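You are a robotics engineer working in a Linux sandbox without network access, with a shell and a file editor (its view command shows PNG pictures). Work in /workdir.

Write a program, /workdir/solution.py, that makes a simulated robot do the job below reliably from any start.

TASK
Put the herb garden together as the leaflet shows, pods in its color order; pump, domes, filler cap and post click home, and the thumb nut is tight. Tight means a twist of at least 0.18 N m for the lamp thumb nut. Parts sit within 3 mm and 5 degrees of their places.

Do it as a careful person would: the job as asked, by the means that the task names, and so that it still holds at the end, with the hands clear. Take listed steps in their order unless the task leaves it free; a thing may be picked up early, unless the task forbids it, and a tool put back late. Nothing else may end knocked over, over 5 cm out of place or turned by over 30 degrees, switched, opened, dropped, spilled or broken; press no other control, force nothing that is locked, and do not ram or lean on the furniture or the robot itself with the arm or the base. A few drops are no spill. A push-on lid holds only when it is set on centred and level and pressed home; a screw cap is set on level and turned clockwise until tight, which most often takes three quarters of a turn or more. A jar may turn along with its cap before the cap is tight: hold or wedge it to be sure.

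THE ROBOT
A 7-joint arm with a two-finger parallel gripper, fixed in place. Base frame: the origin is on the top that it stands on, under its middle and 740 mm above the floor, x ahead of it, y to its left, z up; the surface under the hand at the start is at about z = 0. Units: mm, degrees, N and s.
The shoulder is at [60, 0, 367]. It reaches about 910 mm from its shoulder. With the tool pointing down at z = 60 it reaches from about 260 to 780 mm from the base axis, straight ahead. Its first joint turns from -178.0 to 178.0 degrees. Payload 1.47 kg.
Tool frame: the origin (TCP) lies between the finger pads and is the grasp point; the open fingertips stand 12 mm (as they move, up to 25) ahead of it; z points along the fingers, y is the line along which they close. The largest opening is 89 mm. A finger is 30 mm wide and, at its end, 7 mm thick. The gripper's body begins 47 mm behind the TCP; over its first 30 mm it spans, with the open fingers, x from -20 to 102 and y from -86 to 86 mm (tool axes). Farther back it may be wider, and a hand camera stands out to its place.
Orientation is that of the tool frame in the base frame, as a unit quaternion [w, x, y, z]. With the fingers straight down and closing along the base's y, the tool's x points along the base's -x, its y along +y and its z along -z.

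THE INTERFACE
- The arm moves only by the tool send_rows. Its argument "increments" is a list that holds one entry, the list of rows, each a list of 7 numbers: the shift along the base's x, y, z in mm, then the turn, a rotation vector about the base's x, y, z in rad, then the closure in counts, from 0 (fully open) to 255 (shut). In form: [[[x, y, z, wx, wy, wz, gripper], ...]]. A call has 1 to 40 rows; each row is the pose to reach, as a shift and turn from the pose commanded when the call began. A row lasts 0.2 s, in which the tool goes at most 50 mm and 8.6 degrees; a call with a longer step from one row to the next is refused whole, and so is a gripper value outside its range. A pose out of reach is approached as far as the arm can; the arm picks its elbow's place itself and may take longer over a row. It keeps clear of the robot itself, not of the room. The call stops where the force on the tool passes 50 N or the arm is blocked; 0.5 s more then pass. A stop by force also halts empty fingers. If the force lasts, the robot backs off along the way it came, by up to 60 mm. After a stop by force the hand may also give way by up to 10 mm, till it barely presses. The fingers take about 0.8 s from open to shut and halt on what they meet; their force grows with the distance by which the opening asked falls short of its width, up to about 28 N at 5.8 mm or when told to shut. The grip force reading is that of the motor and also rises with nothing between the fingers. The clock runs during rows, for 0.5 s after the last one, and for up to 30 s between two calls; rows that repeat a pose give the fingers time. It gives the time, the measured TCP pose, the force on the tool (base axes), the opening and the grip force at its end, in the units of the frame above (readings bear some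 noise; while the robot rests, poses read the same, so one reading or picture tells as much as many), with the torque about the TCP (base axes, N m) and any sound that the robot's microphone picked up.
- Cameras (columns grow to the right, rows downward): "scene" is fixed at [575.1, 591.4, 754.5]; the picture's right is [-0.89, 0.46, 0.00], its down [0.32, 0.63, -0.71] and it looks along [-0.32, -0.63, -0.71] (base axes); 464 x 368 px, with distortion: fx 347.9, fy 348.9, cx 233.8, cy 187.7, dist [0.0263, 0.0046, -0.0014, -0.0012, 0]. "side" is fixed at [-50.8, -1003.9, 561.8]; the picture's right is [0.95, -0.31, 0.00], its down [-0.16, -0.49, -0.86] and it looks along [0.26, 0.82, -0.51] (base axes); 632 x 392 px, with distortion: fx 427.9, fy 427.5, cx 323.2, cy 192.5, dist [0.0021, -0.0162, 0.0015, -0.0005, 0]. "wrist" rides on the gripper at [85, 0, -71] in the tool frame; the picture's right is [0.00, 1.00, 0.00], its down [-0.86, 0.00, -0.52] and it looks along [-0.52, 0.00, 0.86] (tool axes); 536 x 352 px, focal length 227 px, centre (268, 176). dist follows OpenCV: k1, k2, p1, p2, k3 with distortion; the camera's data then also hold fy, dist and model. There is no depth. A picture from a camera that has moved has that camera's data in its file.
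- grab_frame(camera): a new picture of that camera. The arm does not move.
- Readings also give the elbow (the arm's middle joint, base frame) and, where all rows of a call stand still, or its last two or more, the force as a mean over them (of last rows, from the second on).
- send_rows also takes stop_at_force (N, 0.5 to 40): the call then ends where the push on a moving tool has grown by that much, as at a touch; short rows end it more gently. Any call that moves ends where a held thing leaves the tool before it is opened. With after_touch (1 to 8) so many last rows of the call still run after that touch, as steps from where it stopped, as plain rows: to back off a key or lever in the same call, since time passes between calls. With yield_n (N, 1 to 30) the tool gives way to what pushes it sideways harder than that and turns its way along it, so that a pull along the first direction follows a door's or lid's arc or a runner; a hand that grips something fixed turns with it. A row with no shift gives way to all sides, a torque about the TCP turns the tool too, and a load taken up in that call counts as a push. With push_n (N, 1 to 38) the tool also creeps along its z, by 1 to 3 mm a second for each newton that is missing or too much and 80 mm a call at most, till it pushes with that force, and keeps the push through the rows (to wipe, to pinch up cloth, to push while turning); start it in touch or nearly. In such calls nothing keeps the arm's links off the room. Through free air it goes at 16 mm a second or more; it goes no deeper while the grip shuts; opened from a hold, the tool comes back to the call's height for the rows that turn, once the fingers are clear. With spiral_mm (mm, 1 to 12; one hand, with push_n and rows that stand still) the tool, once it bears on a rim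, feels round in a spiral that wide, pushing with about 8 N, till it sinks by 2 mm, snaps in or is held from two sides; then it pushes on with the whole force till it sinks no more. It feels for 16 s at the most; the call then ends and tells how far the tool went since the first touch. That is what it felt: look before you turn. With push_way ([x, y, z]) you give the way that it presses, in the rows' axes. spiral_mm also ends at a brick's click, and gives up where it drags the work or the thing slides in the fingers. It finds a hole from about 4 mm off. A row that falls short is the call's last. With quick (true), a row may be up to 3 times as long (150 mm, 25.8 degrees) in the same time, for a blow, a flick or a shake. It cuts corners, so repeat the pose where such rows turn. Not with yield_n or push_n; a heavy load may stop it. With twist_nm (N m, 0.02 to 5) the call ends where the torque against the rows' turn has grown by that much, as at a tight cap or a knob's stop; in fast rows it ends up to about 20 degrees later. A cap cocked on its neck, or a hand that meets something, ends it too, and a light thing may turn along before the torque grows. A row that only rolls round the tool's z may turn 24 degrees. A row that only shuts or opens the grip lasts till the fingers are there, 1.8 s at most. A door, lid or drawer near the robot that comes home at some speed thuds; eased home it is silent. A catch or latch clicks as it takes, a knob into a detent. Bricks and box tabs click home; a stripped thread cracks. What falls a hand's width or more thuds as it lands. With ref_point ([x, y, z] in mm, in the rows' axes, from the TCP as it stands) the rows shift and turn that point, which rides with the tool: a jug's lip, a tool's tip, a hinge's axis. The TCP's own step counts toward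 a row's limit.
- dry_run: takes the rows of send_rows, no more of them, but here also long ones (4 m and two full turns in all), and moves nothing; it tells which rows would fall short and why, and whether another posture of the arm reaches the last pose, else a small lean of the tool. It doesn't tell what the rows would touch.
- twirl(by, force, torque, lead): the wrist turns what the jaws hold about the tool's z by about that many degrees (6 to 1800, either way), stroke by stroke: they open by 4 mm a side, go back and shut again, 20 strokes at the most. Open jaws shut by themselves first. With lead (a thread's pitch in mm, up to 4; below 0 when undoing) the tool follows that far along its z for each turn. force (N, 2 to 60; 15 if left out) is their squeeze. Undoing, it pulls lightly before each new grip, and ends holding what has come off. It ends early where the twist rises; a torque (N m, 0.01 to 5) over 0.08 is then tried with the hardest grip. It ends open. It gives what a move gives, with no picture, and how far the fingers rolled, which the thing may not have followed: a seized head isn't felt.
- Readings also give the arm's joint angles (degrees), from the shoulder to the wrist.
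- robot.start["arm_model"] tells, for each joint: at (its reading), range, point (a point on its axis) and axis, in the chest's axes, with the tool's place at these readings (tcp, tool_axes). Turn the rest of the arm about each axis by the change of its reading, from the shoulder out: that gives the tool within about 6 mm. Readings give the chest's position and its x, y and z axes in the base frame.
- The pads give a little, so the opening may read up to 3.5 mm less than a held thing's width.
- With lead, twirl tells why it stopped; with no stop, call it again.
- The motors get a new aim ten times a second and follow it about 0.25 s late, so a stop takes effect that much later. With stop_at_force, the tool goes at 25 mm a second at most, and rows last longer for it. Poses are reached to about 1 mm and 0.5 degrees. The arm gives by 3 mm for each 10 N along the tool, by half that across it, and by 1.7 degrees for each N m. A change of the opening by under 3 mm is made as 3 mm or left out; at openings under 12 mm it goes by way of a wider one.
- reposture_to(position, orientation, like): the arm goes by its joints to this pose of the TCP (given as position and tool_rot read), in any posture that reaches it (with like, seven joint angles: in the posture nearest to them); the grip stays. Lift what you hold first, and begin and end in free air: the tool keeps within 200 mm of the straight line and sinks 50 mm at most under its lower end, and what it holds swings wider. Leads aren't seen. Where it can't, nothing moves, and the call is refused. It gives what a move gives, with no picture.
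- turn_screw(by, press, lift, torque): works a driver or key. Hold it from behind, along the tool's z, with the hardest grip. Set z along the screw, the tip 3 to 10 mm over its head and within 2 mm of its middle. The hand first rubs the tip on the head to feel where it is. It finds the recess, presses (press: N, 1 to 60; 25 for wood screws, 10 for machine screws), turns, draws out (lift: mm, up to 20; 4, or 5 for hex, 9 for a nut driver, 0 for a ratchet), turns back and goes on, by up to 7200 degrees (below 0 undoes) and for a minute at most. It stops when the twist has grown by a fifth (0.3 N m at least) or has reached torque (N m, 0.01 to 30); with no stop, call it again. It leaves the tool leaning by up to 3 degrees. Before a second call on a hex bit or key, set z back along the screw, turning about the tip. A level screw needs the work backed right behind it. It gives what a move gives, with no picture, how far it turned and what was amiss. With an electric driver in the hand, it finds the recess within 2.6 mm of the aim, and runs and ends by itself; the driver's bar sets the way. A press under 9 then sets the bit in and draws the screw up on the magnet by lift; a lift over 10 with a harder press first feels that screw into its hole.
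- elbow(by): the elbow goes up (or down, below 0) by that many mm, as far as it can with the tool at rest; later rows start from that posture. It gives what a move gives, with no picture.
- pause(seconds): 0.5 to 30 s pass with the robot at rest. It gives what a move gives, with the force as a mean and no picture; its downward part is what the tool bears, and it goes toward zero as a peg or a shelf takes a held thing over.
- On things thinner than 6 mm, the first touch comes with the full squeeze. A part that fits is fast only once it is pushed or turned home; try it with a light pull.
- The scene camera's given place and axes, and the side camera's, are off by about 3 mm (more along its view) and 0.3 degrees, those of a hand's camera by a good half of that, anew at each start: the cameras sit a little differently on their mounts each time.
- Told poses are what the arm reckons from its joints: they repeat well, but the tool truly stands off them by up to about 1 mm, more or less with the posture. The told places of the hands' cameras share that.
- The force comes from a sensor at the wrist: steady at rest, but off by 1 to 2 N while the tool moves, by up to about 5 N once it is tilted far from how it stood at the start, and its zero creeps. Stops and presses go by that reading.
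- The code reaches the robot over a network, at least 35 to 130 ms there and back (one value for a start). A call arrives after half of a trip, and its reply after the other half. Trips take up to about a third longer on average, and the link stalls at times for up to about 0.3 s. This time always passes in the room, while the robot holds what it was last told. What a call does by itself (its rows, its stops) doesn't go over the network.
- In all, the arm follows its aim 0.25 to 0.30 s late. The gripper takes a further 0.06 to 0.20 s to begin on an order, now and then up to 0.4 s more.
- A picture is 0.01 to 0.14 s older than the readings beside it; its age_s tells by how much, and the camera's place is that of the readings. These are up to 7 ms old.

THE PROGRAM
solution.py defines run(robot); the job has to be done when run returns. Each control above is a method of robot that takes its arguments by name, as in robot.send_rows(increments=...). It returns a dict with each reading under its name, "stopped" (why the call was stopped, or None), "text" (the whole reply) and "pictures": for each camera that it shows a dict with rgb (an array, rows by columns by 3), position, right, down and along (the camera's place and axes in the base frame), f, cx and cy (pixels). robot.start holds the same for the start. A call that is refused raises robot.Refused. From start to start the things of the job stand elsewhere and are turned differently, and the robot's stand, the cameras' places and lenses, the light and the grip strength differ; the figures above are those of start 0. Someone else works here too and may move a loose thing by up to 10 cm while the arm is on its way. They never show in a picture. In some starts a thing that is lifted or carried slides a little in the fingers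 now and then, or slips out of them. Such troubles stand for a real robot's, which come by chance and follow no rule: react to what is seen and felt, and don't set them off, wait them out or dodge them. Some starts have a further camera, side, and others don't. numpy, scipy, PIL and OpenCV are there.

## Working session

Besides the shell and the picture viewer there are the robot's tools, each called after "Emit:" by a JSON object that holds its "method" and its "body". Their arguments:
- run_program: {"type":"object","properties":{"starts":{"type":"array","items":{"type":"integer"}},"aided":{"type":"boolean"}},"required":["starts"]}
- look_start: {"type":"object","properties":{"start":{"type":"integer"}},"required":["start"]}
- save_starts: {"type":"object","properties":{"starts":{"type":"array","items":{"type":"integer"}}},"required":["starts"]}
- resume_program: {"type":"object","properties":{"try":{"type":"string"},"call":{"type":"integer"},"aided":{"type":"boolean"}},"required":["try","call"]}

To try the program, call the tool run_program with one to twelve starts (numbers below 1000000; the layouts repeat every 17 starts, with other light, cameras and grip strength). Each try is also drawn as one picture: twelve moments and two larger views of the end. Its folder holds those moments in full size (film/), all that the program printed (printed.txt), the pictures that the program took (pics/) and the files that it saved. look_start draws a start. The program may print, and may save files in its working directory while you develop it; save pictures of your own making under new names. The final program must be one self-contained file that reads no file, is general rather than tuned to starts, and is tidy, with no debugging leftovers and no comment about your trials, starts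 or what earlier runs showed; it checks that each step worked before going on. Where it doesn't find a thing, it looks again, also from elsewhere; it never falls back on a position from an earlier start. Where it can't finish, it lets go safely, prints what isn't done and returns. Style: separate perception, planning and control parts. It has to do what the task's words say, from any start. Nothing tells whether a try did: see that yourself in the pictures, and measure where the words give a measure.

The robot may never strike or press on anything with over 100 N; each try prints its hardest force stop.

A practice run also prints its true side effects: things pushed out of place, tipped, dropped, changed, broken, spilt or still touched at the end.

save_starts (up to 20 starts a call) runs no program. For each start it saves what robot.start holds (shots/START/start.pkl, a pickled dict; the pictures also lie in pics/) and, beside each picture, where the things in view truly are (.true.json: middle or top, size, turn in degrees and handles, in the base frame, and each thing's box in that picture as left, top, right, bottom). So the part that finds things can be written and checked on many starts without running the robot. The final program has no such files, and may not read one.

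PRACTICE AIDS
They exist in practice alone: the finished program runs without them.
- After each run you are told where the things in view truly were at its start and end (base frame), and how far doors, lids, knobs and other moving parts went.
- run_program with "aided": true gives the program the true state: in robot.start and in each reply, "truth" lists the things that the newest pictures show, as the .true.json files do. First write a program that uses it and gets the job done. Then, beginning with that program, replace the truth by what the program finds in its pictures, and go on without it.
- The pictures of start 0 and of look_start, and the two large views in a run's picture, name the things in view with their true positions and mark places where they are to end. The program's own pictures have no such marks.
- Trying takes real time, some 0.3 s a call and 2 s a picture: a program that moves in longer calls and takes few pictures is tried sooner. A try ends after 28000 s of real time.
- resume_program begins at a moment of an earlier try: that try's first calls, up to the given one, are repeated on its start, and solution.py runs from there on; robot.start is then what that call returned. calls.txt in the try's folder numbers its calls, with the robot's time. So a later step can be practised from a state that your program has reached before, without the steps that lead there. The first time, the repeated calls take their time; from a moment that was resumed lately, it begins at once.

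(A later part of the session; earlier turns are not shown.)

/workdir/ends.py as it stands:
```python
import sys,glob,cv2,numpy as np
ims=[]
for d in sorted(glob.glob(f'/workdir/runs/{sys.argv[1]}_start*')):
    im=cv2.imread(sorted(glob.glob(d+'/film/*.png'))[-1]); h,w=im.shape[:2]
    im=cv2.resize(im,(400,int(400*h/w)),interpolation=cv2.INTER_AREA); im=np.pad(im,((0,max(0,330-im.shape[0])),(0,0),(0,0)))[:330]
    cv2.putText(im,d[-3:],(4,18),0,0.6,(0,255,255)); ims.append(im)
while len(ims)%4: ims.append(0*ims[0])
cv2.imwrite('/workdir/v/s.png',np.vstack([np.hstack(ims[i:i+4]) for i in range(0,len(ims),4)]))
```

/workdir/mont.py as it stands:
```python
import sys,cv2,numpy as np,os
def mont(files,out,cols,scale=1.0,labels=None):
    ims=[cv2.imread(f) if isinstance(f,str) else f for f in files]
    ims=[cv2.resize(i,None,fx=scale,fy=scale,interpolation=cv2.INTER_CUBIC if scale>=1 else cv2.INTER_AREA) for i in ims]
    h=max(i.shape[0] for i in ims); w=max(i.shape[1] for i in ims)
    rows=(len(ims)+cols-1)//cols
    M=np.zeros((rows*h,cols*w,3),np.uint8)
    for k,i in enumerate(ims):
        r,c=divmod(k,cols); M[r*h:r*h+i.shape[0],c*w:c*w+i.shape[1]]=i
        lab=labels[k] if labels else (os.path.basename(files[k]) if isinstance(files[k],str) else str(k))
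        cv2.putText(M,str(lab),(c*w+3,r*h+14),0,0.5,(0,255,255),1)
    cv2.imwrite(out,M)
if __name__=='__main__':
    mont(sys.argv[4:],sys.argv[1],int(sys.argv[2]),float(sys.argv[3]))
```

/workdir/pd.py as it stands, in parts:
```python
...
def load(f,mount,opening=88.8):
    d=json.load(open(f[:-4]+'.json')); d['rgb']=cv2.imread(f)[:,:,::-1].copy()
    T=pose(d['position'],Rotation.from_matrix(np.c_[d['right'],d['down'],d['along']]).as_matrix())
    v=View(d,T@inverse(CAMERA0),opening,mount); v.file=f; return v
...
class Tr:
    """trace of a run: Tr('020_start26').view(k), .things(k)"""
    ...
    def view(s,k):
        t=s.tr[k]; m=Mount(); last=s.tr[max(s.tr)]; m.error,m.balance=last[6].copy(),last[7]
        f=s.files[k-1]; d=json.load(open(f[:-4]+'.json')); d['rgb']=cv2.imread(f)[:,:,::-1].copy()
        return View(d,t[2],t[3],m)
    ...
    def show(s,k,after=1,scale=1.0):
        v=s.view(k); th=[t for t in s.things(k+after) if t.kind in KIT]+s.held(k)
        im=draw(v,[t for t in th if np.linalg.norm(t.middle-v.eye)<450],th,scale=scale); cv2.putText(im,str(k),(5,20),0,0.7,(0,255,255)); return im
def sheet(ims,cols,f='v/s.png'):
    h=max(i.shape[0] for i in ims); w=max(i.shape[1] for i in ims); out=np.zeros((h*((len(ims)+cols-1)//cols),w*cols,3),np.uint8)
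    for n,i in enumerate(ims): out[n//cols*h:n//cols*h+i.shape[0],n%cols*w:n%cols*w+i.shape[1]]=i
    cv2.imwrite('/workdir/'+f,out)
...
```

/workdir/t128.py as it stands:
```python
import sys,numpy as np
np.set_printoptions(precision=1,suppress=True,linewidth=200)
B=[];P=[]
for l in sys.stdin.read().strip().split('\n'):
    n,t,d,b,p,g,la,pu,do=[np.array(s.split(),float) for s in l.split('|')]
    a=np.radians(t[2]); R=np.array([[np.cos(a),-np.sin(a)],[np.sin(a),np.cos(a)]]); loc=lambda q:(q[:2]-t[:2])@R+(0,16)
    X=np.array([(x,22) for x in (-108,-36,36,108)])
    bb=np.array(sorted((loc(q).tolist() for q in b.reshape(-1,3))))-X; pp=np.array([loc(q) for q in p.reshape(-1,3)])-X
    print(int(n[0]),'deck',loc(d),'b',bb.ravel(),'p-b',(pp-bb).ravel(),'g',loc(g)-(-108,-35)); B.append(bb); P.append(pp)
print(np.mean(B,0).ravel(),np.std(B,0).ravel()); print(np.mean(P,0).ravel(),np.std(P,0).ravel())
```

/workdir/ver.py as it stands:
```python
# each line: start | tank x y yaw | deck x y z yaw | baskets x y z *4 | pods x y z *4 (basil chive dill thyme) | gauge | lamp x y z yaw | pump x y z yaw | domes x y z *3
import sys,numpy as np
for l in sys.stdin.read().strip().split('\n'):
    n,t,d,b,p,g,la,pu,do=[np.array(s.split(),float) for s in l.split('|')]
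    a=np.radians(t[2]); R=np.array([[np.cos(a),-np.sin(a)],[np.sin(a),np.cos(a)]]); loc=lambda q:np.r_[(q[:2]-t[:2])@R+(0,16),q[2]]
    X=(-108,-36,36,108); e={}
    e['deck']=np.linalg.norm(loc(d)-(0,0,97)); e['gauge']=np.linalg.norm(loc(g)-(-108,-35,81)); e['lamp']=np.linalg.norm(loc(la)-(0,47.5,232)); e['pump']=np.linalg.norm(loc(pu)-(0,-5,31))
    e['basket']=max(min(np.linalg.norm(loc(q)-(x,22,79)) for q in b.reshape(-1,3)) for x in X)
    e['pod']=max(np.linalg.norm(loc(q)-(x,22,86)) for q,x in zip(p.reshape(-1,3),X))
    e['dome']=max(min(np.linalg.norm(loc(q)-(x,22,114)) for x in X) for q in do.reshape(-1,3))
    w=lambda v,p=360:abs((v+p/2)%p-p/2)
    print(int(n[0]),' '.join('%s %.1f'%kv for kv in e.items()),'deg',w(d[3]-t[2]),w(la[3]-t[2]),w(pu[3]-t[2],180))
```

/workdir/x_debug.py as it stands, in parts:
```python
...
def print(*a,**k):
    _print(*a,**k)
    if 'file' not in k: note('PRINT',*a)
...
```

```bash
cd /workdir && cat > e055.txt <<'E'
246|266 -230 -96|249 -228 97 -96|276 -195 79 268 -267 79 283 -124 79 260 -339 79|283 -125 86 276 -194 86 268 -266 86 260 -339 86|226 -117 81|297 -233 232 -96|245 -228 31 -96|283 -124 114 276 -195 114 268 -267 114
247|46 -284 5|48 -300 97 5|9 -282 79 153 -269 79 -63 -288 79 81 -276 79|-63 -287 86 8 -281 86 80 -277 86 152 -270 86|-57 -344 81|43 -252 232 3|48 -305 31 5|-63 -288 114 153 -269 114 81 -276 114
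248|183 -276 8|184 -292 97 8|74 -286 79 288 -254 79 217 -264 79 146 -275 79|74 -286 86 146 -276 86 217 -265 86 289 -253 86|82 -343 81|178 -244 232 7|186 -297 31 8|217 -264 114 288 -254 114 146 -275 114
249|326 64 -46|315 53 97 -46|257 147 79 406 -11 79 356 42 79 307 93 79|255 147 86 308 94 86 356 42 86 406 -12 86|215 108 81|349 86 232 -47|311 50 31 -46|257 147 114 406 -11 114 307 93 114
250|264 -196 -81|249 -198 97 -81|263 -159 79 275 -231 79 254 -89 79 288 -302 79|255 -89 86 264 -160 86 274 -231 86 290 -302 86|197 -97 81|296 -191 232 -81|244 -200 31 -81|254 -89 114 275 -231 114 263 -159 114
251|134 -246 -169|131 -230 97 -169|243 -233 79 29 -273 79 170 -246 79 99 -259 79|243 -233 86 171 -246 86 98 -259 86 28 -273 86|230 -177 81|141 -277 232 -170|130 -226 31 10|29 -273 114 99 -259 114 170 -246 114
252|270 -245 -91|254 -245 97 -91|279 -137 79 277 -210 79 274 -354 79 276 -282 79|279 -136 86 278 -209 86 276 -282 86 274 -355 86|221 -137 81|301 -245 232 -93|249 -244 31 89|274 -354 114 276 -282 114 277 -210 114
253|275 -200 -89|259 -201 97 -89|280 -93 79 284 -309 79 282 -237 79 280 -164 79|281 -93 86 279 -164 86 283 -238 86 283 -309 86|221 -93 81|306 -200 232 -90|254 -201 31 -89|280 -93 114 282 -237 114 280 -164 114
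E
python3 ver.py < e055.txt; python3 t128.py < e055.txt; python3 ends.py 055; grep -n -B12 -A22 "stops 59" runs/055_start252/log.txt | cut -c1-170 | grep -v "swing off" | head -50; grep -n "plan gauge" -A12 runs/055_start252/log.txt | cut -c1-170 | head -16
```

```text
246 deck 1.1 gauge 0.6 lamp 0.4 pump 0.2 basket 1.2 pod 1.8 dome 0.8 deg 0.0 0.0 0.0
247 deck 0.6 gauge 0.3 lamp 0.7 pump 0.2 basket 1.2 pod 2.5 dome 1.2 deg 0.0 2.0 0.0
248 deck 1.2 gauge 1.9 lamp 1.0 pump 0.2 basket 1.5 pod 2.0 dome 1.5 deg 0.0 1.0 0.0
249 deck 0.5 gauge 1.9 lamp 0.4 pump 0.6 basket 2.1 pod 2.7 dome 2.1 deg 0.0 1.0 0.0
250 deck 0.9 gauge 0.4 lamp 0.9 pump 1.0 basket 1.4 pod 3.2 dome 1.4 deg 0.0 0.0 0.0
251 deck 0.3 gauge 1.7 lamp 1.0 pump 0.6 basket 2.5 pod 2.5 dome 1.1 deg 0.0 1.0 1.0
252 deck 0.3 gauge 0.9 lamp 0.7 pump 0.6 basket 1.1 pod 1.9 dome 1.1 deg 0.0 2.0 0.0
253 deck 0.7 gauge 1.1 lamp 0.7 pump 0.6 basket 1.6 pod 2.5 dome 1.4 deg 0.0 1.0 0.0
246 deck [-0.2 -1.1] b [ 0.8 -0.2  0.1  0.3  0.6 -0.1  1.  -0.6] p-b [ 1.   0.1 -1.  -0.1 -1.  -0.1  0.   0. ] g [-0.2 -0.6]
247 deck [ 0.6 -0.1] b [-0.9 -0.5 -0.7 -0.8 -0.4 -1.1 -0.1 -0.4] p-b [ 0.1  1.  -0.9  1.1 -1.1 -0.9 -1.1 -0.9] g [0.2 0.2]
248 deck [-1.2  0. ] b [-1.3 -0.7 -0.5  0.1 -0.7  1.2 -1.   1.2] p-b [ 0.   0.  -0.1 -1.  -0.1 -1.   1.1  0.9] g [-1.3 -1.3]
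249 deck [0.3 0.4] b [ 0.4  2.   1.9  0.5  0.7  0.3  1.5 -0.6] p-b [-1.4 -1.4 -0.   1.4  0.   0.   0.7 -0.7] g [-0.8  1.7]
250 deck [-0.4  0.9] b [ 0.8  0.9 -0.7 -1.2  0.3 -0.6  0.4  1.1] p-b [ 0.2  1.   1.1  0.8 -0.2 -1.   0.3  2. ] g [-0.3  0.3]
251 deck [-0.1 -0.3] b [-1.5  2.   0.7  0.9  0.8  0.1  0.2  0.5] p-b [ 0.   0.  -1.   0.2  1.  -0.2  1.  -0.2] g [0.6 1.6]
252 deck [0.3 0. ] b [-0.1  1.1  0.9  0.4  0.9  0.6  0.9 -0.1] p-b [-1. -0. -1.  1.  0.  0.  1.  0.] g [0.9 0.1]
253 deck [ 0.7 -0. ] b [ 1.1  0.9  0.1 -0.4  1.1  0.4  1.1  1.1] p-b [ 0.  1. -0. -1.  1.  1. -0. -1.] g [ 0.1 -1.1]
[-0.1  0.7  0.2 -0.   0.4  0.1  0.5  0.3] [1.  1.  0.9 0.7 0.6 0.7 0.7 0.7]
[-0.2  0.9 -0.1  0.3  0.4 -0.2  0.9  0.3] [1.2 0.9 1.  1.1 1.2 1.  1.  1.4]
222-[1014 1395]   feel False off [-0.1 -0.  62.4] z189.7 F[-0.  0.  1.] w14.7 : the force on the
223-[1018 1401]   feel False off [-0.2 -0.5 62.5] z189.8 F[-0.  0.  1.] w14.7 : the force on the
224-[1023 1408]   feel False off [-0.1  0.2 62.5] z189.8 F[-0.  0.  1.] w14.7 : the force on the
225-[1027 1415]   feel False off [ 0.7  0.1 62.6] z189.9 F[0. 0. 1.] w14.7 : the force on the
226-[1031 1423]   feel False off [ 0.  -0.2 62.6] z189.9 F[-0.  0.  1.] w14.7 : the force on the
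227-[1036 1429]   feel False off [-0.6 -0.3 62.5] z189.8 F[-0.  0.  1.] w14.7 : the force on the
228-[1040 1437]   feel False off [ 0.1  0.4 61.4] z188.7 F[-0.  0.  1.] w14.7 : the force on the
229-[1045 1444]   feel False off [ 0.4  0.  62.5] z189.8 F[-0.  0.  1.] w14.7 : the force on the
230-[1049 1452]   feel False off [-0.6  0.3 62.2] z189.5 F[-0.  0.  1.] w14.7 : the force on the
231-[1053 1459]   feel False off [ 0.9 -0.1 62.5] z189.8 F[-0.  0.  1.] w14.7 : the force on the
232-[1058 1466]   feel False off [-0.1  0.5 62.4] z189.7 F[-0.  0.  1.] w14.7 : the force on the
233-[1062 1472]   feel False off [ 0.  -0.6 61.5] z188.8 F[0. 0. 1.] w14.7 : the force on the
234:[1062 1472] PRINT gauge: the part stops 59 mm above its seat
235-[1069 1481]   slide [-0.   2.6  0.1] [1.7 0.3 0. ] s0.68 n133
236-[1069 1482]   garden pic 91 True s0.52 n312 tank [0.9 1.1] 0.3 base [0.4 0.3]
237-[1075 1488]   feel True off [-0.5  0.1  0.6] z195.3 F[-0.  0.  0.] w14.7 
238-[1080 1496]   feel False off [ 0.2  0.7 62.8] z190.0 F[-1.  0.  1.] w14.7 : the force on the
239-[1085 1503]   feel False off [ 0.1  0.4 62.9] z190.1 F[-0.  0.  1.] w14.7 : the force on the
240-[1099 1529]   feel False off [-0.3 -0.1  3.2] z130.4 F[-0.  0.  1.] w14.7 : the force on the
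241-[1103 1534]   garden pic 92 True s0.59 n227 tank [-0.2  0.1] 0.1 base [-0.2  0.1]
242-[1103 1534]   sight pic 92 gauge m0.50 s0.41 n76 d [-0.3 -0.1] 0.0
243-[1115 1544]   garden pic 94 True s0.61 n939 tank [ 0.  -0.8] -0.2 base [ 0.  -0.8]
244-[1115 1544]   sight pic 94 gauge m0.59 s0.61 n149 d [-0.1 -0.2] 0.0
245-[1115 1545] plan filler cap ('0.0 tilt 0 at', [174.0, -556.0], '', 'lean 0')
246-[1121 1549]   sight pic 95 filler cap m0.46 s0.74 n88 d [0.6 0.2] 0.0
247-[1126 1552]   feel True off [ 0.6 -0.4  0.3] z35.4 F[-0.  0.  1.] w48.4 
248-[1130 1554]   grasp z34.2 F[-0.  0.  1.] w31.7 
249-[1136 1563]   slide [-0.3  0.7 -0.3] [ 0.2  0.2 -0. ] s0.82 n109
250-[1136 1565]   garden pic 98 True s0.42 n766 tank [-0.5 -0.3] -0.2 base [0.2 0.9]
251-[1141 1570]   feel True off [ 0.6  0.6 -0.1] z131.0 F[0. 0. 1.] w31.7 
252-[1146 1579]   feel False off [ 0.  -0.1  4.7] z119.8 F[-0.  0.  1.] w31.7 : the force on the
253-[1153 1597]   bear 22.0 k3.9 moved [ 0.2 -0.4  0. ] [[-1,1,6],[-1,1,8],[-2,3,13],[-2,4,18],[-1,4,20],[-3,4,22],[0,0,1]]
254-[1156 1601]   garden pic 99 True s0.54 n484 tank [-0.7 -0.4] -0.1 base [-0.7 -0.4]
255-[1156 1601]   sight pic 99 filler cap m0.69 s0.72 n72 d [-0.2 -0.3] 0.0
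256-[1156 1601]  press filler cap
179:[ 819 1096] plan gauge ('1.2 tilt 22 at', [397.0, -569.0], '', 'lean 0')
180-[ 829 1103]   sight pic 86 gauge m0.57 s0.44 n85 d [-0.8  1.1] 0.0
181-[ 834 1106]   feel True off [ 0.5  0.1 -0.1] z105.9 F[-0.  0.  1.] w30.8 
182-[ 838 1108]   grasp z106.2 F[-0.  0.  1.] w14.7 
183-[ 848 1119]   slide [ 3.9  0.7 -0.2] [-0. -3.  0.] s0.72 n136
184-[ 848 1121]   garden pic 89 True s0.58 n392 tank [-0.6 -0.9] -0.1 base [-0.3 -1.2]
185-[ 854 1126]   feel True off [-0.1  0.5 -0.1] z194.7 F[0. 0. 1.] w14.7 
186-[ 859 1135]   feel False off [ 0.5  0.3 62.5] z189.8 F[-0.  0.  1.] w14.7 : the force on the
187-[ 863 1142]   feel False off [-0.2 -0.6 62.6] z189.9 F[-0. -0.  1.] w14.7 : the force on the
188-[ 868 1149]   feel False off [-0.1  0.8 62.5] z189.8 F[-0.  0.  1.] w14.7 : the force on the
189-[ 872 1157]   feel False off [-0.2  0.  62.4] z189.7 F[0. 0. 1.] w14.7 : the force on the
190-[ 876 1164]   feel False off [ 0.4  0.1 62.7] z190.0 F[-0.  0.  1.] w14.7 : the force on the
191-[ 880 1172]   feel False off [-0.4 -0.2 62.5] z189.8 F[-0.  0.  1.] w14.7 : the force on the
```

View /workdir/v/s.png

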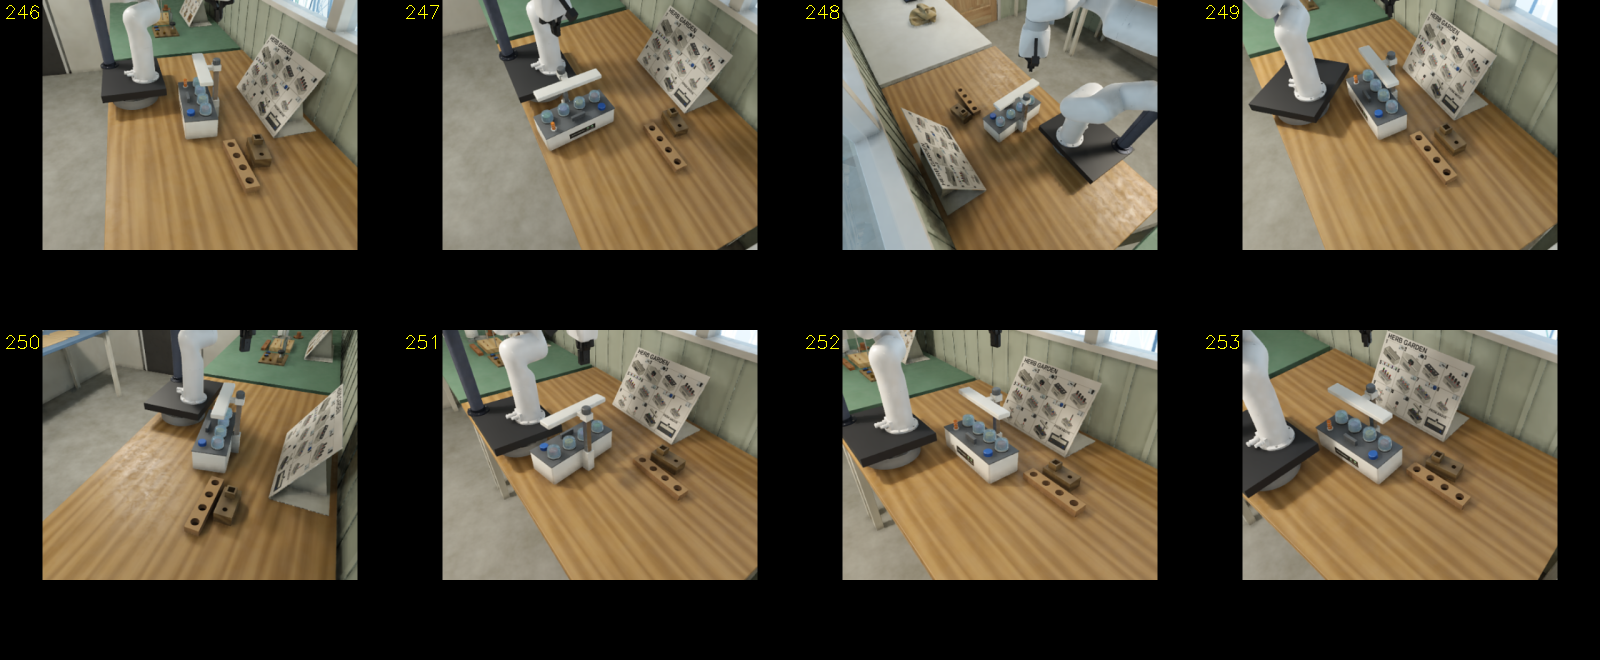

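```bash
cd /workdir && cat pd.py; grep -n "plan green pod" -A42 runs/055_start250/log.txt | grep -v "swing off" | cut -c1-150
```

```text
"""dev helpers for the real perception"""
import json,glob,os,time,sys
for f in [os.path.basename(f)[:-3] for f in sorted(glob.glob('/workdir/src/*.py'))]: exec(compile(open(f'/workdir/src/{f}.py').read(),f'/workdir/src/{f}.py','exec'))
from mont import mont
np.set_printoptions(precision=1,suppress=True,linewidth=170)
CAMERA0=pose([85,0,-71],np.array([[0,1,0],[-.8562,0,-.5167],[-.5167,0,.8562]]).T)
def load(f,mount,opening=88.8):
    d=json.load(open(f[:-4]+'.json')); d['rgb']=cv2.imread(f)[:,:,::-1].copy()
    T=pose(d['position'],Rotation.from_matrix(np.c_[d['right'],d['down'],d['along']]).as_matrix())
    v=View(d,T@inverse(CAMERA0),opening,mount); v.file=f; return v
def V(run,n,mount,opening=88.8): return load(glob.glob(f'/workdir/runs/{run:03d}_*/pics/{n:03d}_wrist.png')[0],mount,opening)
def survey(n,mount):
    d0=glob.glob(f'/workdir/runs/00[78]_start{n}')[0]; d=(glob.glob(f'/workdir/runs/018_start{n}')+[d0])[0]
    mount.balance_on_wood([{'rgb':cv2.imread(f)[:,:,::-1]} for f in sorted(glob.glob(d+'/pics/*wrist.png'))[1:]])
    return [load(f,mount) for f in sorted(glob.glob(d+'/pics/*wrist.png'))[1:]],json.load(open(d0+'/truth.json'))
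def draw(view,things,others=(),size=None,scale=1.0):
    im=(view.rgb[:,:,::-1]*255).astype(np.uint8); E=[Edges(view,t,[*things,*others]) for t in things]
    px=np.vstack([e.pixels for e in E]+[np.zeros((0,2))]); x0=y0=0
    w=nearest_marks(E,0.6)[1] if len(px) else []
    if size and len(px):
        x0,y0=np.maximum(px.min(0)-8,0).astype(int); x1,y1=(px.max(0)+8).astype(int); im=im[y0:y1,x0:x1]; scale=size/max(im.shape[:2])
    elif size: return np.zeros((10,10,3),np.uint8)
    im=cv2.resize(im,None,fx=scale,fy=scale,interpolation=cv2.INTER_CUBIC)
    for p,k in zip(px,w): cv2.circle(im,tuple(np.round(((p-(x0,y0)+.5)*scale-.5)*16).astype(int)),18,(0,255,0) if k>.4 else (0,0,255),-1,cv2.LINE_AA,4)
    return im
NAMES={'tank':TANK,'deck':DECK,'lamp':LAMP,'pump':PUMP,'basket':BASKET,'dome':DOME,'gauge':GAUGE,'basil':PODS['green'],'chive':PODS['purple'],'dill':PODS['yellow'],'thyme':PODS['red']}
def truth_of(T,kind): return [t for t in T if any(k in t['name'] and v is kind for k,v in NAMES.items())]
def ortho(views,z=0,res=3.0,lim=1000):
    line=np.arange(-lim,lim,res); X,Y=np.meshgrid(line,line[::-1]); P=np.stack([X,Y,0*X+z],-1)
    best=np.full(X.shape,1e9); out=np.zeros(X.shape+(3,),np.uint8)
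    for v in views:
        i=v.index(P); d=np.where(v.open[i]&((P-v.eye)@v.camera[:3,2]>0),np.linalg.norm(P-v.eye,axis=-1),1e9); m=d<best
        out[m]=(v.rgb[i][...,::-1]*255).astype(np.uint8)[m]; best=np.minimum(best,d)
    return out,lambda p:(int((p[0]+lim)/res),int((lim-p[1])/res))
ST=Thing(STAND,np.eye(4))
def from_truth(T,k):
    t=truth_of(T,k)[0]; return Thing(k,upright(*t['centre'][:2],0,t['yaw'])@pose((-k.middle[0],-k.middle[1],0)))
def calibrated(n):
    m=Mount(); views,T=survey(n,m); th=[from_truth(T,k) for k in (TANK,DECK,LAMP)]
    for t in th: align([t],views,[ST,*th],level_frame(t),level_doubt(t,3,1))
    calibrate(m,th,views,[ST,*th]); return m,views,T,th
def rectify(v,frame,x0,x1,y0,y1,s):
    X,Y=np.meshgrid(np.arange(x0,x1,1/s),np.arange(y1,y0,-1/s)); P=carry(frame,np.stack([X,Y,0*X],-1))
    return (np.clip(v.sample(v.rgb,v.project(P)),0,1)[...,::-1]*255*v.shows(P)[...,None]).astype(np.uint8)
import pickle
KINDS={k.name:k for k in KIT}
def scene_of(n):
    outline,things=pickle.load(open(f'/workdir/sc/{n%17}.pkl','rb')); sc=Scene(outline)
    for name,p in things: sc.add(Thing(KINDS[name],p))
    return sc
def topmap(sc,extra=(),res=2.6,size=520):
    im=np.full((size,size,3),255,np.uint8); f=lambda p:(int(size/2-(p[1])/res*1.0),int(size*0.62-p[0]/res))
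    cv2.polylines(im,[np.array([f(p) for p in sc.outline])],True,(0,120,200))
    for r in (215,720): cv2.circle(im,f((60,0)),int(r/res),(200,200,200))
    for t in [*sc.things,*extra]:
        if t.kind in (TABLE,WALL): continue
        col=(0,0,255) if t in extra else (150,150,150) if t in sc.fixtures else (0,0,0)
        P=carry(t.pose,t.kind.skin)
        for p in P[P[:,2]<400]: cv2.circle(im,f(p),0,col)
        if t.kind.bands: cv2.putText(im,t.kind.name[:3],f(t.middle+(10,-22,0)),0,0.35,(255,0,0))
    return im
ALLK={k.name:k for k in [*KIT,TABLE,STAND,WALL,LEAFLET_PROP]}
class Tr:
    """trace of a run: Tr('020_start26').view(k), .things(k)"""
    def __init__(s,run):
        s.d=glob.glob(f'/workdir/runs/{run}')[0]; s.tr={t[1]:t for t in pickle.load(open(s.d+'/trace.pkl','rb'))}
        s.files=sorted(glob.glob(s.d+'/pics/*_wrist.png'),key=lambda f:int(os.path.basename(f).split('_')[0]))[1:]
    def view(s,k):
        t=s.tr[k]; m=Mount(); last=s.tr[max(s.tr)]; m.error,m.balance=last[6].copy(),last[7]
        f=s.files[k-1]; d=json.load(open(f[:-4]+'.json')); d['rgb']=cv2.imread(f)[:,:,::-1].copy()
        return View(d,t[2],t[3],m)
    def things(s,k): return [Thing(ALLK[n],p) for n,p in s.tr[min(k,max(s.tr))][4]]
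    def held(s,k): t=s.tr[k]; return [Thing(ALLK[t[5][0]],t[2]@t[5][1])] if t[5] else []
    def show(s,k,after=1,scale=1.0):
        v=s.view(k); th=[t for t in s.things(k+after) if t.kind in KIT]+s.held(k)
        im=draw(v,[t for t in th if np.linalg.norm(t.middle-v.eye)<450],th,scale=scale); cv2.putText(im,str(k),(5,20),0,0.7,(0,255,255)); return im
def sheet(ims,cols,f='v/s.png'):
    h=max(i.shape[0] for i in ims); w=max(i.shape[1] for i in ims); out=np.zeros((h*((len(ims)+cols-1)//cols),w*cols,3),np.uint8)
    for n,i in enumerate(ims): out[n//cols*h:n//cols*h+i.shape[0],n%cols*w:n%cols*w+i.shape[1]]=i
    cv2.imwrite('/workdir/'+f,out)
def scene_at(T,k):
    outline,_=pickle.load(open(T.d+'/scene.pkl','rb')); sc=Scene(outline)
    for t in T.things(k):
        if t.kind in KIT: sc.add(t)
    return sc
75:[ 368  498] plan green pod ('1.2 tilt 12 at', [122.0, -253.0], '', 'lean 0')
76-[ 375  502]   sight pic 52 green pod m0.67 s0.80 n90 d [-0.4  0.3] 0.0
77-[ 384  507]   feel True off [ 0.   0.4 -0.8] z80.4 F[ 1. -0.  0.] w45.5 
78-[ 387  510]   grasp z81.3 F[ 0. -0.  0.] w30.0 
79-[ 395  520]   slide [ 0.5 -0.5 -0.1] [-0.2 -0.5  0. ] s0.66 n130
80-[ 395  521]   garden pic 55 True s0.51 n653 tank [0.3 0.5] -0.1 base [0.8 0.5]
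81-[ 401  526]   feel True off [-0.1 -0.  -0.6] z192.3 F[ 1. -0.  0.] w30.0 
82-[ 415  541]   feel False off [ 0.1 -0.2  2.9] z135.3 F[ 0. -0.  0.] w30.0 : the force on the
83-[ 418  544]   garden pic 56 True s0.49 n363 tank [ 0.2 -0.1] 0.0 base [ 0.2 -0.1]
84-[ 418  544]   sight pic 56 green pod m0.91 s0.57 n38 d [0.2 0.1] 0.0
85-[ 418  545] plan purple pod ('1.1 tilt 12 at', [317.0, -692.0], '', 'lean 0')
86-[ 429  553]   sight pic 57 purple pod m0.79 s0.74 n90 d [-0.2 -0.3] 0.0
87-[ 434  556]   feel True off [-0.6  0.2  0.6] z81.8 F[0. 0. 0.] w46.6 
88-[ 437  558]   grasp z80.9 F[ 0. -0.  1.] w30.0 
89-[ 447  570]   slide [ 0.5 -0.2 -0.4] [-0.3 -0.  -0. ] s0.68 n130
90-[ 447  571]   garden pic 60 True s0.56 n859 tank [-0.2 -0.5] -0.0 base [-0.8  0.2]
91-[ 452  575]   feel True off [0.6 0.  0. ] z192.8 F[ 0. -0.  0.] w30.0 
92-[ 463  588]   feel False off [0.4 0.3 2.1] z134.4 F[ 1. -0.  1.] w30.0 : the force on the
93-[ 466  592]   garden pic 61 True s0.56 n473 tank [ 0.1 -0.1] -0.1 base [ 0.1 -0.1]
94-[ 466  592]   sight pic 61 purple pod m0.92 s0.56 n38 d [-0.   0.6] 0.0
95-[ 466  592] plan yellow pod ('0.1 tilt 0 at', [201.0, -603.0], '', 'lean 0')
96-[ 471  596]   sight pic 62 yellow pod m0.79 s0.75 n86 d [0.2 0.8] 0.0
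97-[ 477  600]   feel True off [ 0.4 -0.7  0.3] z79.5 F[ 0. -0.  1.] w46.2 
98-[ 480  602]   grasp z79.4 F[0. 0. 0.] w29.2 
99-[ 486  611]   slide [ 0.5 -0.   0. ] [-0.1 -0.1  0. ] s0.74 n122
100-[ 486  611]   garden pic 65 True s0.61 n648 tank [0.1 0.4] 0.0 base [0.1 0.1]
101-[ 490  616]   feel True off [ 0.1 -0.5  0.1] z191.0 F[ 0. -0.  1.] w29.2 
102-[ 498  627]   feel False off [-0.  -0.4  2.7] z133.1 F[ 0. -0.  0.] w29.2 : the force on the
103-[ 501  631]   garden pic 66 True s0.53 n545 tank [-0.1  0.2] -0.0 base [-0.1  0.2]
104-[ 501  631]   sight pic 66 yellow pod m0.90 s0.50 n38 d [-1.2 -0.2] 0.0
105-[ 501  631] plan red pod ('0.0 tilt 0 at', [231.0, -531.0], '', 'lean 0')
106-[ 505  634]   sight pic 67 red pod m0.66 s0.79 n88 d [0.3 0.8] 0.0
107-[ 510  638]   feel True off [ 0.3  0.5 -0.1] z79.1 F[0. 0. 0.] w45.9 
108-[ 513  640]   grasp z79.7 F[ 0. -0.  0.] w30.0 
109-[ 520  648]   slide [ 0.3 -0.6 -0.4] [-0.2  0.1 -0. ] s0.70 n127
110-[ 520  649]   garden pic 70 True s0.65 n463 tank [ 0.1 -0.4] 0.0 base [-0.2 -0.4]
111-[ 524  652]   feel True off [-0.1 -0.6 -0.3] z191.3 F[0. 0. 0.] w30.0 
112-[ 532  662]   feel False off [ 0.2 -0.2  2.5] z133.6 F[0. 0. 1.] w30.0 : the force on the
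113-[ 535  666]   garden pic 71 True s0.54 n423 tank [ 0.2 -0.2] 0.1 base [ 0.2 -0.2]
114-[ 535  666]   sight pic 71 red pod m0.90 s0.62 n38 d [ 0.3 -0.1] 0.0
115-[ 535  712] plan dome 1 ('1.8 tilt 12 at', [471.0, 217.0], '', 'lean 0')
116-[ 574  736]   sight pic 72 dome m0.64 s0.59 n91 d [0.1 0.2] 0.0
117-[ 579  739]   feel True off [ 0.9  0.1 -0. ] z28.7 F[ 0. -0.  0.] w62.9 
```

View /workdir/start0/pics/000_scene.png

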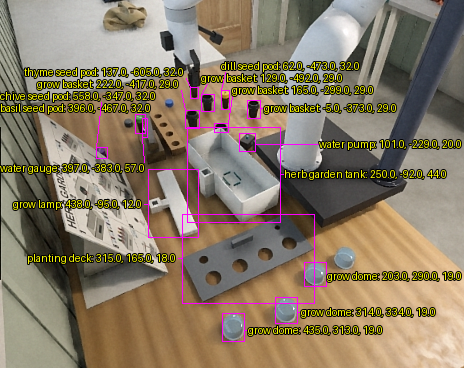

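```bash
cd /workdir && cat > t129.py <<'E'
import pickle,glob,numpy as np,re,os
np.set_printoptions(precision=2,suppress=True,linewidth=200)
rows={}
for d in sorted(glob.glob('runs/0[34]*')):
    if not os.path.exists(d+'/trace.pkl') or not os.path.exists(d+'/log.txt'): continue
    tr=pickle.load(open(d+'/trace.pkl','rb'))
    if len(tr[0])<9 or not tr[-1][8]: continue
    hist=[]
    for t in tr:
        T=t[8]
        if not T: continue
        T=T['things'] if isinstance(T,dict) else T
        g=lambda s:[np.array(x['centre']+[x['yaw']]) for x in T if s in x['name']]
        nd=sum(1 for n,p in t[4] if n=='dome' and 90<p[2,3]<100); npod=sum(1 for n,p in t[4] if n.endswith('pod') and 50<p[2,3]<58); nn=sum(1 for n,p in t[4] if n=='post' and 49<p[2,3]<53)
        hist.append((npod,nd,nn,g('tank'),g('deck'),g('basket'),g('pod')))
    for name,cond in (('pods in',lambda h:h[0]==4 and h[1]==0),('domes on',lambda h:h[1]==4 and not h[2]),('post in',lambda h:h[2])):
        seen={}
        for h in hist:
            if cond(h) and h[3] and h[4]:
                t=h[3][0]; a=np.radians(t[3]); R=np.array([[np.cos(a),-np.sin(a)],[np.sin(a),np.cos(a)]]); loc=lambda q:(q[:2]-t[:2])@R+(0,16)
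                for x in (-108,-36,36,108):
                    b=[loc(q)-(x,22) for q in h[5] if np.linalg.norm(loc(q)-(x,22))<6 and q[2]==79]; p=[loc(q)-(x,22) for q in h[6] if np.linalg.norm(loc(q)-(x,22))<6 and q[2]==86]
                    if b and p: seen[x]=(*loc(h[4][0]),*b[0],*p[0])
        for x,v in seen.items(): rows.setdefault(name,{})[d,x]=v
for n,r in rows.items():
    a=np.array(list(r.values())); k,b,p=a[:,:2],a[:,2:4],a[:,4:]
    print(n,len(a),'deck',k.std(0),'b',b.std(0),'b-k',(b-k).std(0),'p',p.std(0),'p-k',(p-k).std(0),'p-b',(p-b).std(0),'max p-b',np.sort(np.linalg.norm(p-b,axis=1))[-5:],'p>3',(np.linalg.norm(p,axis=1)>3).mean().round(3))
A,B=rows['pods in'],rows['domes on']; c=np.array([np.array(B[k])-A[k] for k in A if k in B]); print(len(c),'change b',c[:,2:4].std(0),'p',c[:,4:].std(0),'p-b',(c[:,4:]-c[:,2:4]).std(0))
E
timeout 300 python3 t129.py
```

```text
post in 150 deck [0.55 0.48] b [0.86 0.98] b-k [0.82 0.91] p [1.05 1.22] p-k [1.06 1.24] p-b [0.76 0.81] max p-b [2.   2.   2.   2.24 2.24] p>3 0.027
pods in 152 deck [0.53 0.47] b [0.82 1.  ] b-k [0.76 0.89] p [1.11 1.32] p-k [1.02 1.17] p-b [0.74 0.74] max p-b [2.   2.   2.   2.24 2.24] p>3 0.118
domes on 152 deck [0.55 0.52] b [0.86 0.99] b-k [0.78 0.95] p [1.09 1.25] p-k [1.05 1.24] p-b [0.76 0.79] max p-b [2.   2.   2.24 2.24 2.24] p>3 0.033
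152 change b [0.92 0.85] p [1.   0.96] p-b [0.72 0.68]
```

```bash
cd /workdir && sed -n 186,233p runs/055_start252/log.txt | sed -E 's/.*off \[ *([-0-9.]+) +([-0-9.]+) +([-0-9.]+) *\].*/\3/' | tr '\n' ' '; echo; grep -h -A4 "plan gauge" runs/05[045]_*/log.txt | grep slide | cut -c12-; for d in runs/05[045]_*; do echo -n "$(sed -n '/plan gauge/,/plan filler/p' $d/log.txt | grep -c 'feel False') "; done; echo; cat > t130.py <<'E'
exec(open('pd.py').read())
T=Tr('055_start252'); ims=[]
for k in (87,88,89,90,91):
    v=T.view(k); im=(v.rgb[:,:,::-1]*255).astype(np.uint8)[40:260,190:350]; ims.append(cv2.resize(im,None,fx=2.2,fy=2.2,interpolation=cv2.INTER_CUBIC))
for k in (87,88,89,90,91):
    im=T.show(k,1,2.2)[88:572,418:770]; ims.append(im)
sheet(ims,5)
E
OMP_NUM_THREADS=1 timeout 200 python3 t130.py
```

```text
62.5 62.6 62.5 62.4 62.7 62.5 62.5 62.6 62.2 62.6 62.4 62.6 62.5 62. 62.7 62.8 61.9 62.8 62.3 62.5 62.6 61.8 62.6 62.6 62.5 62.7 61.7 62.5 62.6 61.7 62.8 62.5 62.5 62.7 61.4 62.4 62.4 62.5 62.5 62.6 62.6 62.5 61.4 62.5 62.2 62.5 62.4 61.5 
   slide [ 1.1  3.1 -0.4] [ 1.5 -1.   0. ] s0.67 n131
   slide [ 2.7 -0.2 -0.4] [-0.1 -2.6 -0. ] s0.77 n138
   slide [ 3.1 -2.  -0.3] [-1.2 -2.6 -0. ] s0.67 n141
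   slide [ 2.3 -0.3  0.4] [ 0.  -1.6  0. ] s0.83 n138
   slide [ 2.5  0.3 -1.9] [-0.1 -1.2  0. ] s0.44 n136
   slide [ 4.7  1.3 -0.3] [ 0.5 -3.   0. ] s0.55 n129
   slide [ 4.4  0.4 -0.2] [ 0.2 -2.8  0. ] s0.53 n125
   slide [0.7 1.6 0. ] [ 0.8 -0.7 -0. ] s0.76 n136
   slide [-0.1 -0.6 -0.5] [-0.2  0.1  0. ] s0.77 n119
   slide [ 3.   1.8 -0.2] [ 1.5 -1.7 -0. ] s0.64 n140
   slide [ 3.9  0.6 -0.2] [ 0.4 -2.5 -0. ] s0.71 n129
   slide [ 1.7 -0.5  0.1] [ 0.  -1.1 -0. ] s0.84 n127
   slide [ 2.8 -1.  -0.3] [-0.4 -1.9 -0. ] s0.75 n143
   slide [ 4.2 -0.2 -2.4] [ 0.  -2.3 -0. ] s0.77 n130
   slide [ 3.2 -1.1 -0.4] [-0.4 -2.  -0. ] s0.79 n139
   slide [ 0.6 -2.5  0.2] [-1.7 -0.4  0. ] s0.45 n122
   slide [ 1.7  2.9 -0.2] [ 2.  -1.8  0. ] s0.59 n130
   slide [ 4.  -0.9 -0.2] [-0.4 -2.6  0. ] s0.77 n137
   slide [ 0.7 -2.2 -0.2] [-1.4 -0.4 -0. ] s0.75 n131
   slide [ 3.9  0.7 -0.2] [-0. -3.  0.] s0.72 n136
   slide [ 3.  -0.8 -0.3] [-0.3 -2.   0. ] s0.82 n140
1 1 1 5 1 1 8 0 9 1 1 1 4 1 1 4 1 1 1 1 4 3 51 3 
```

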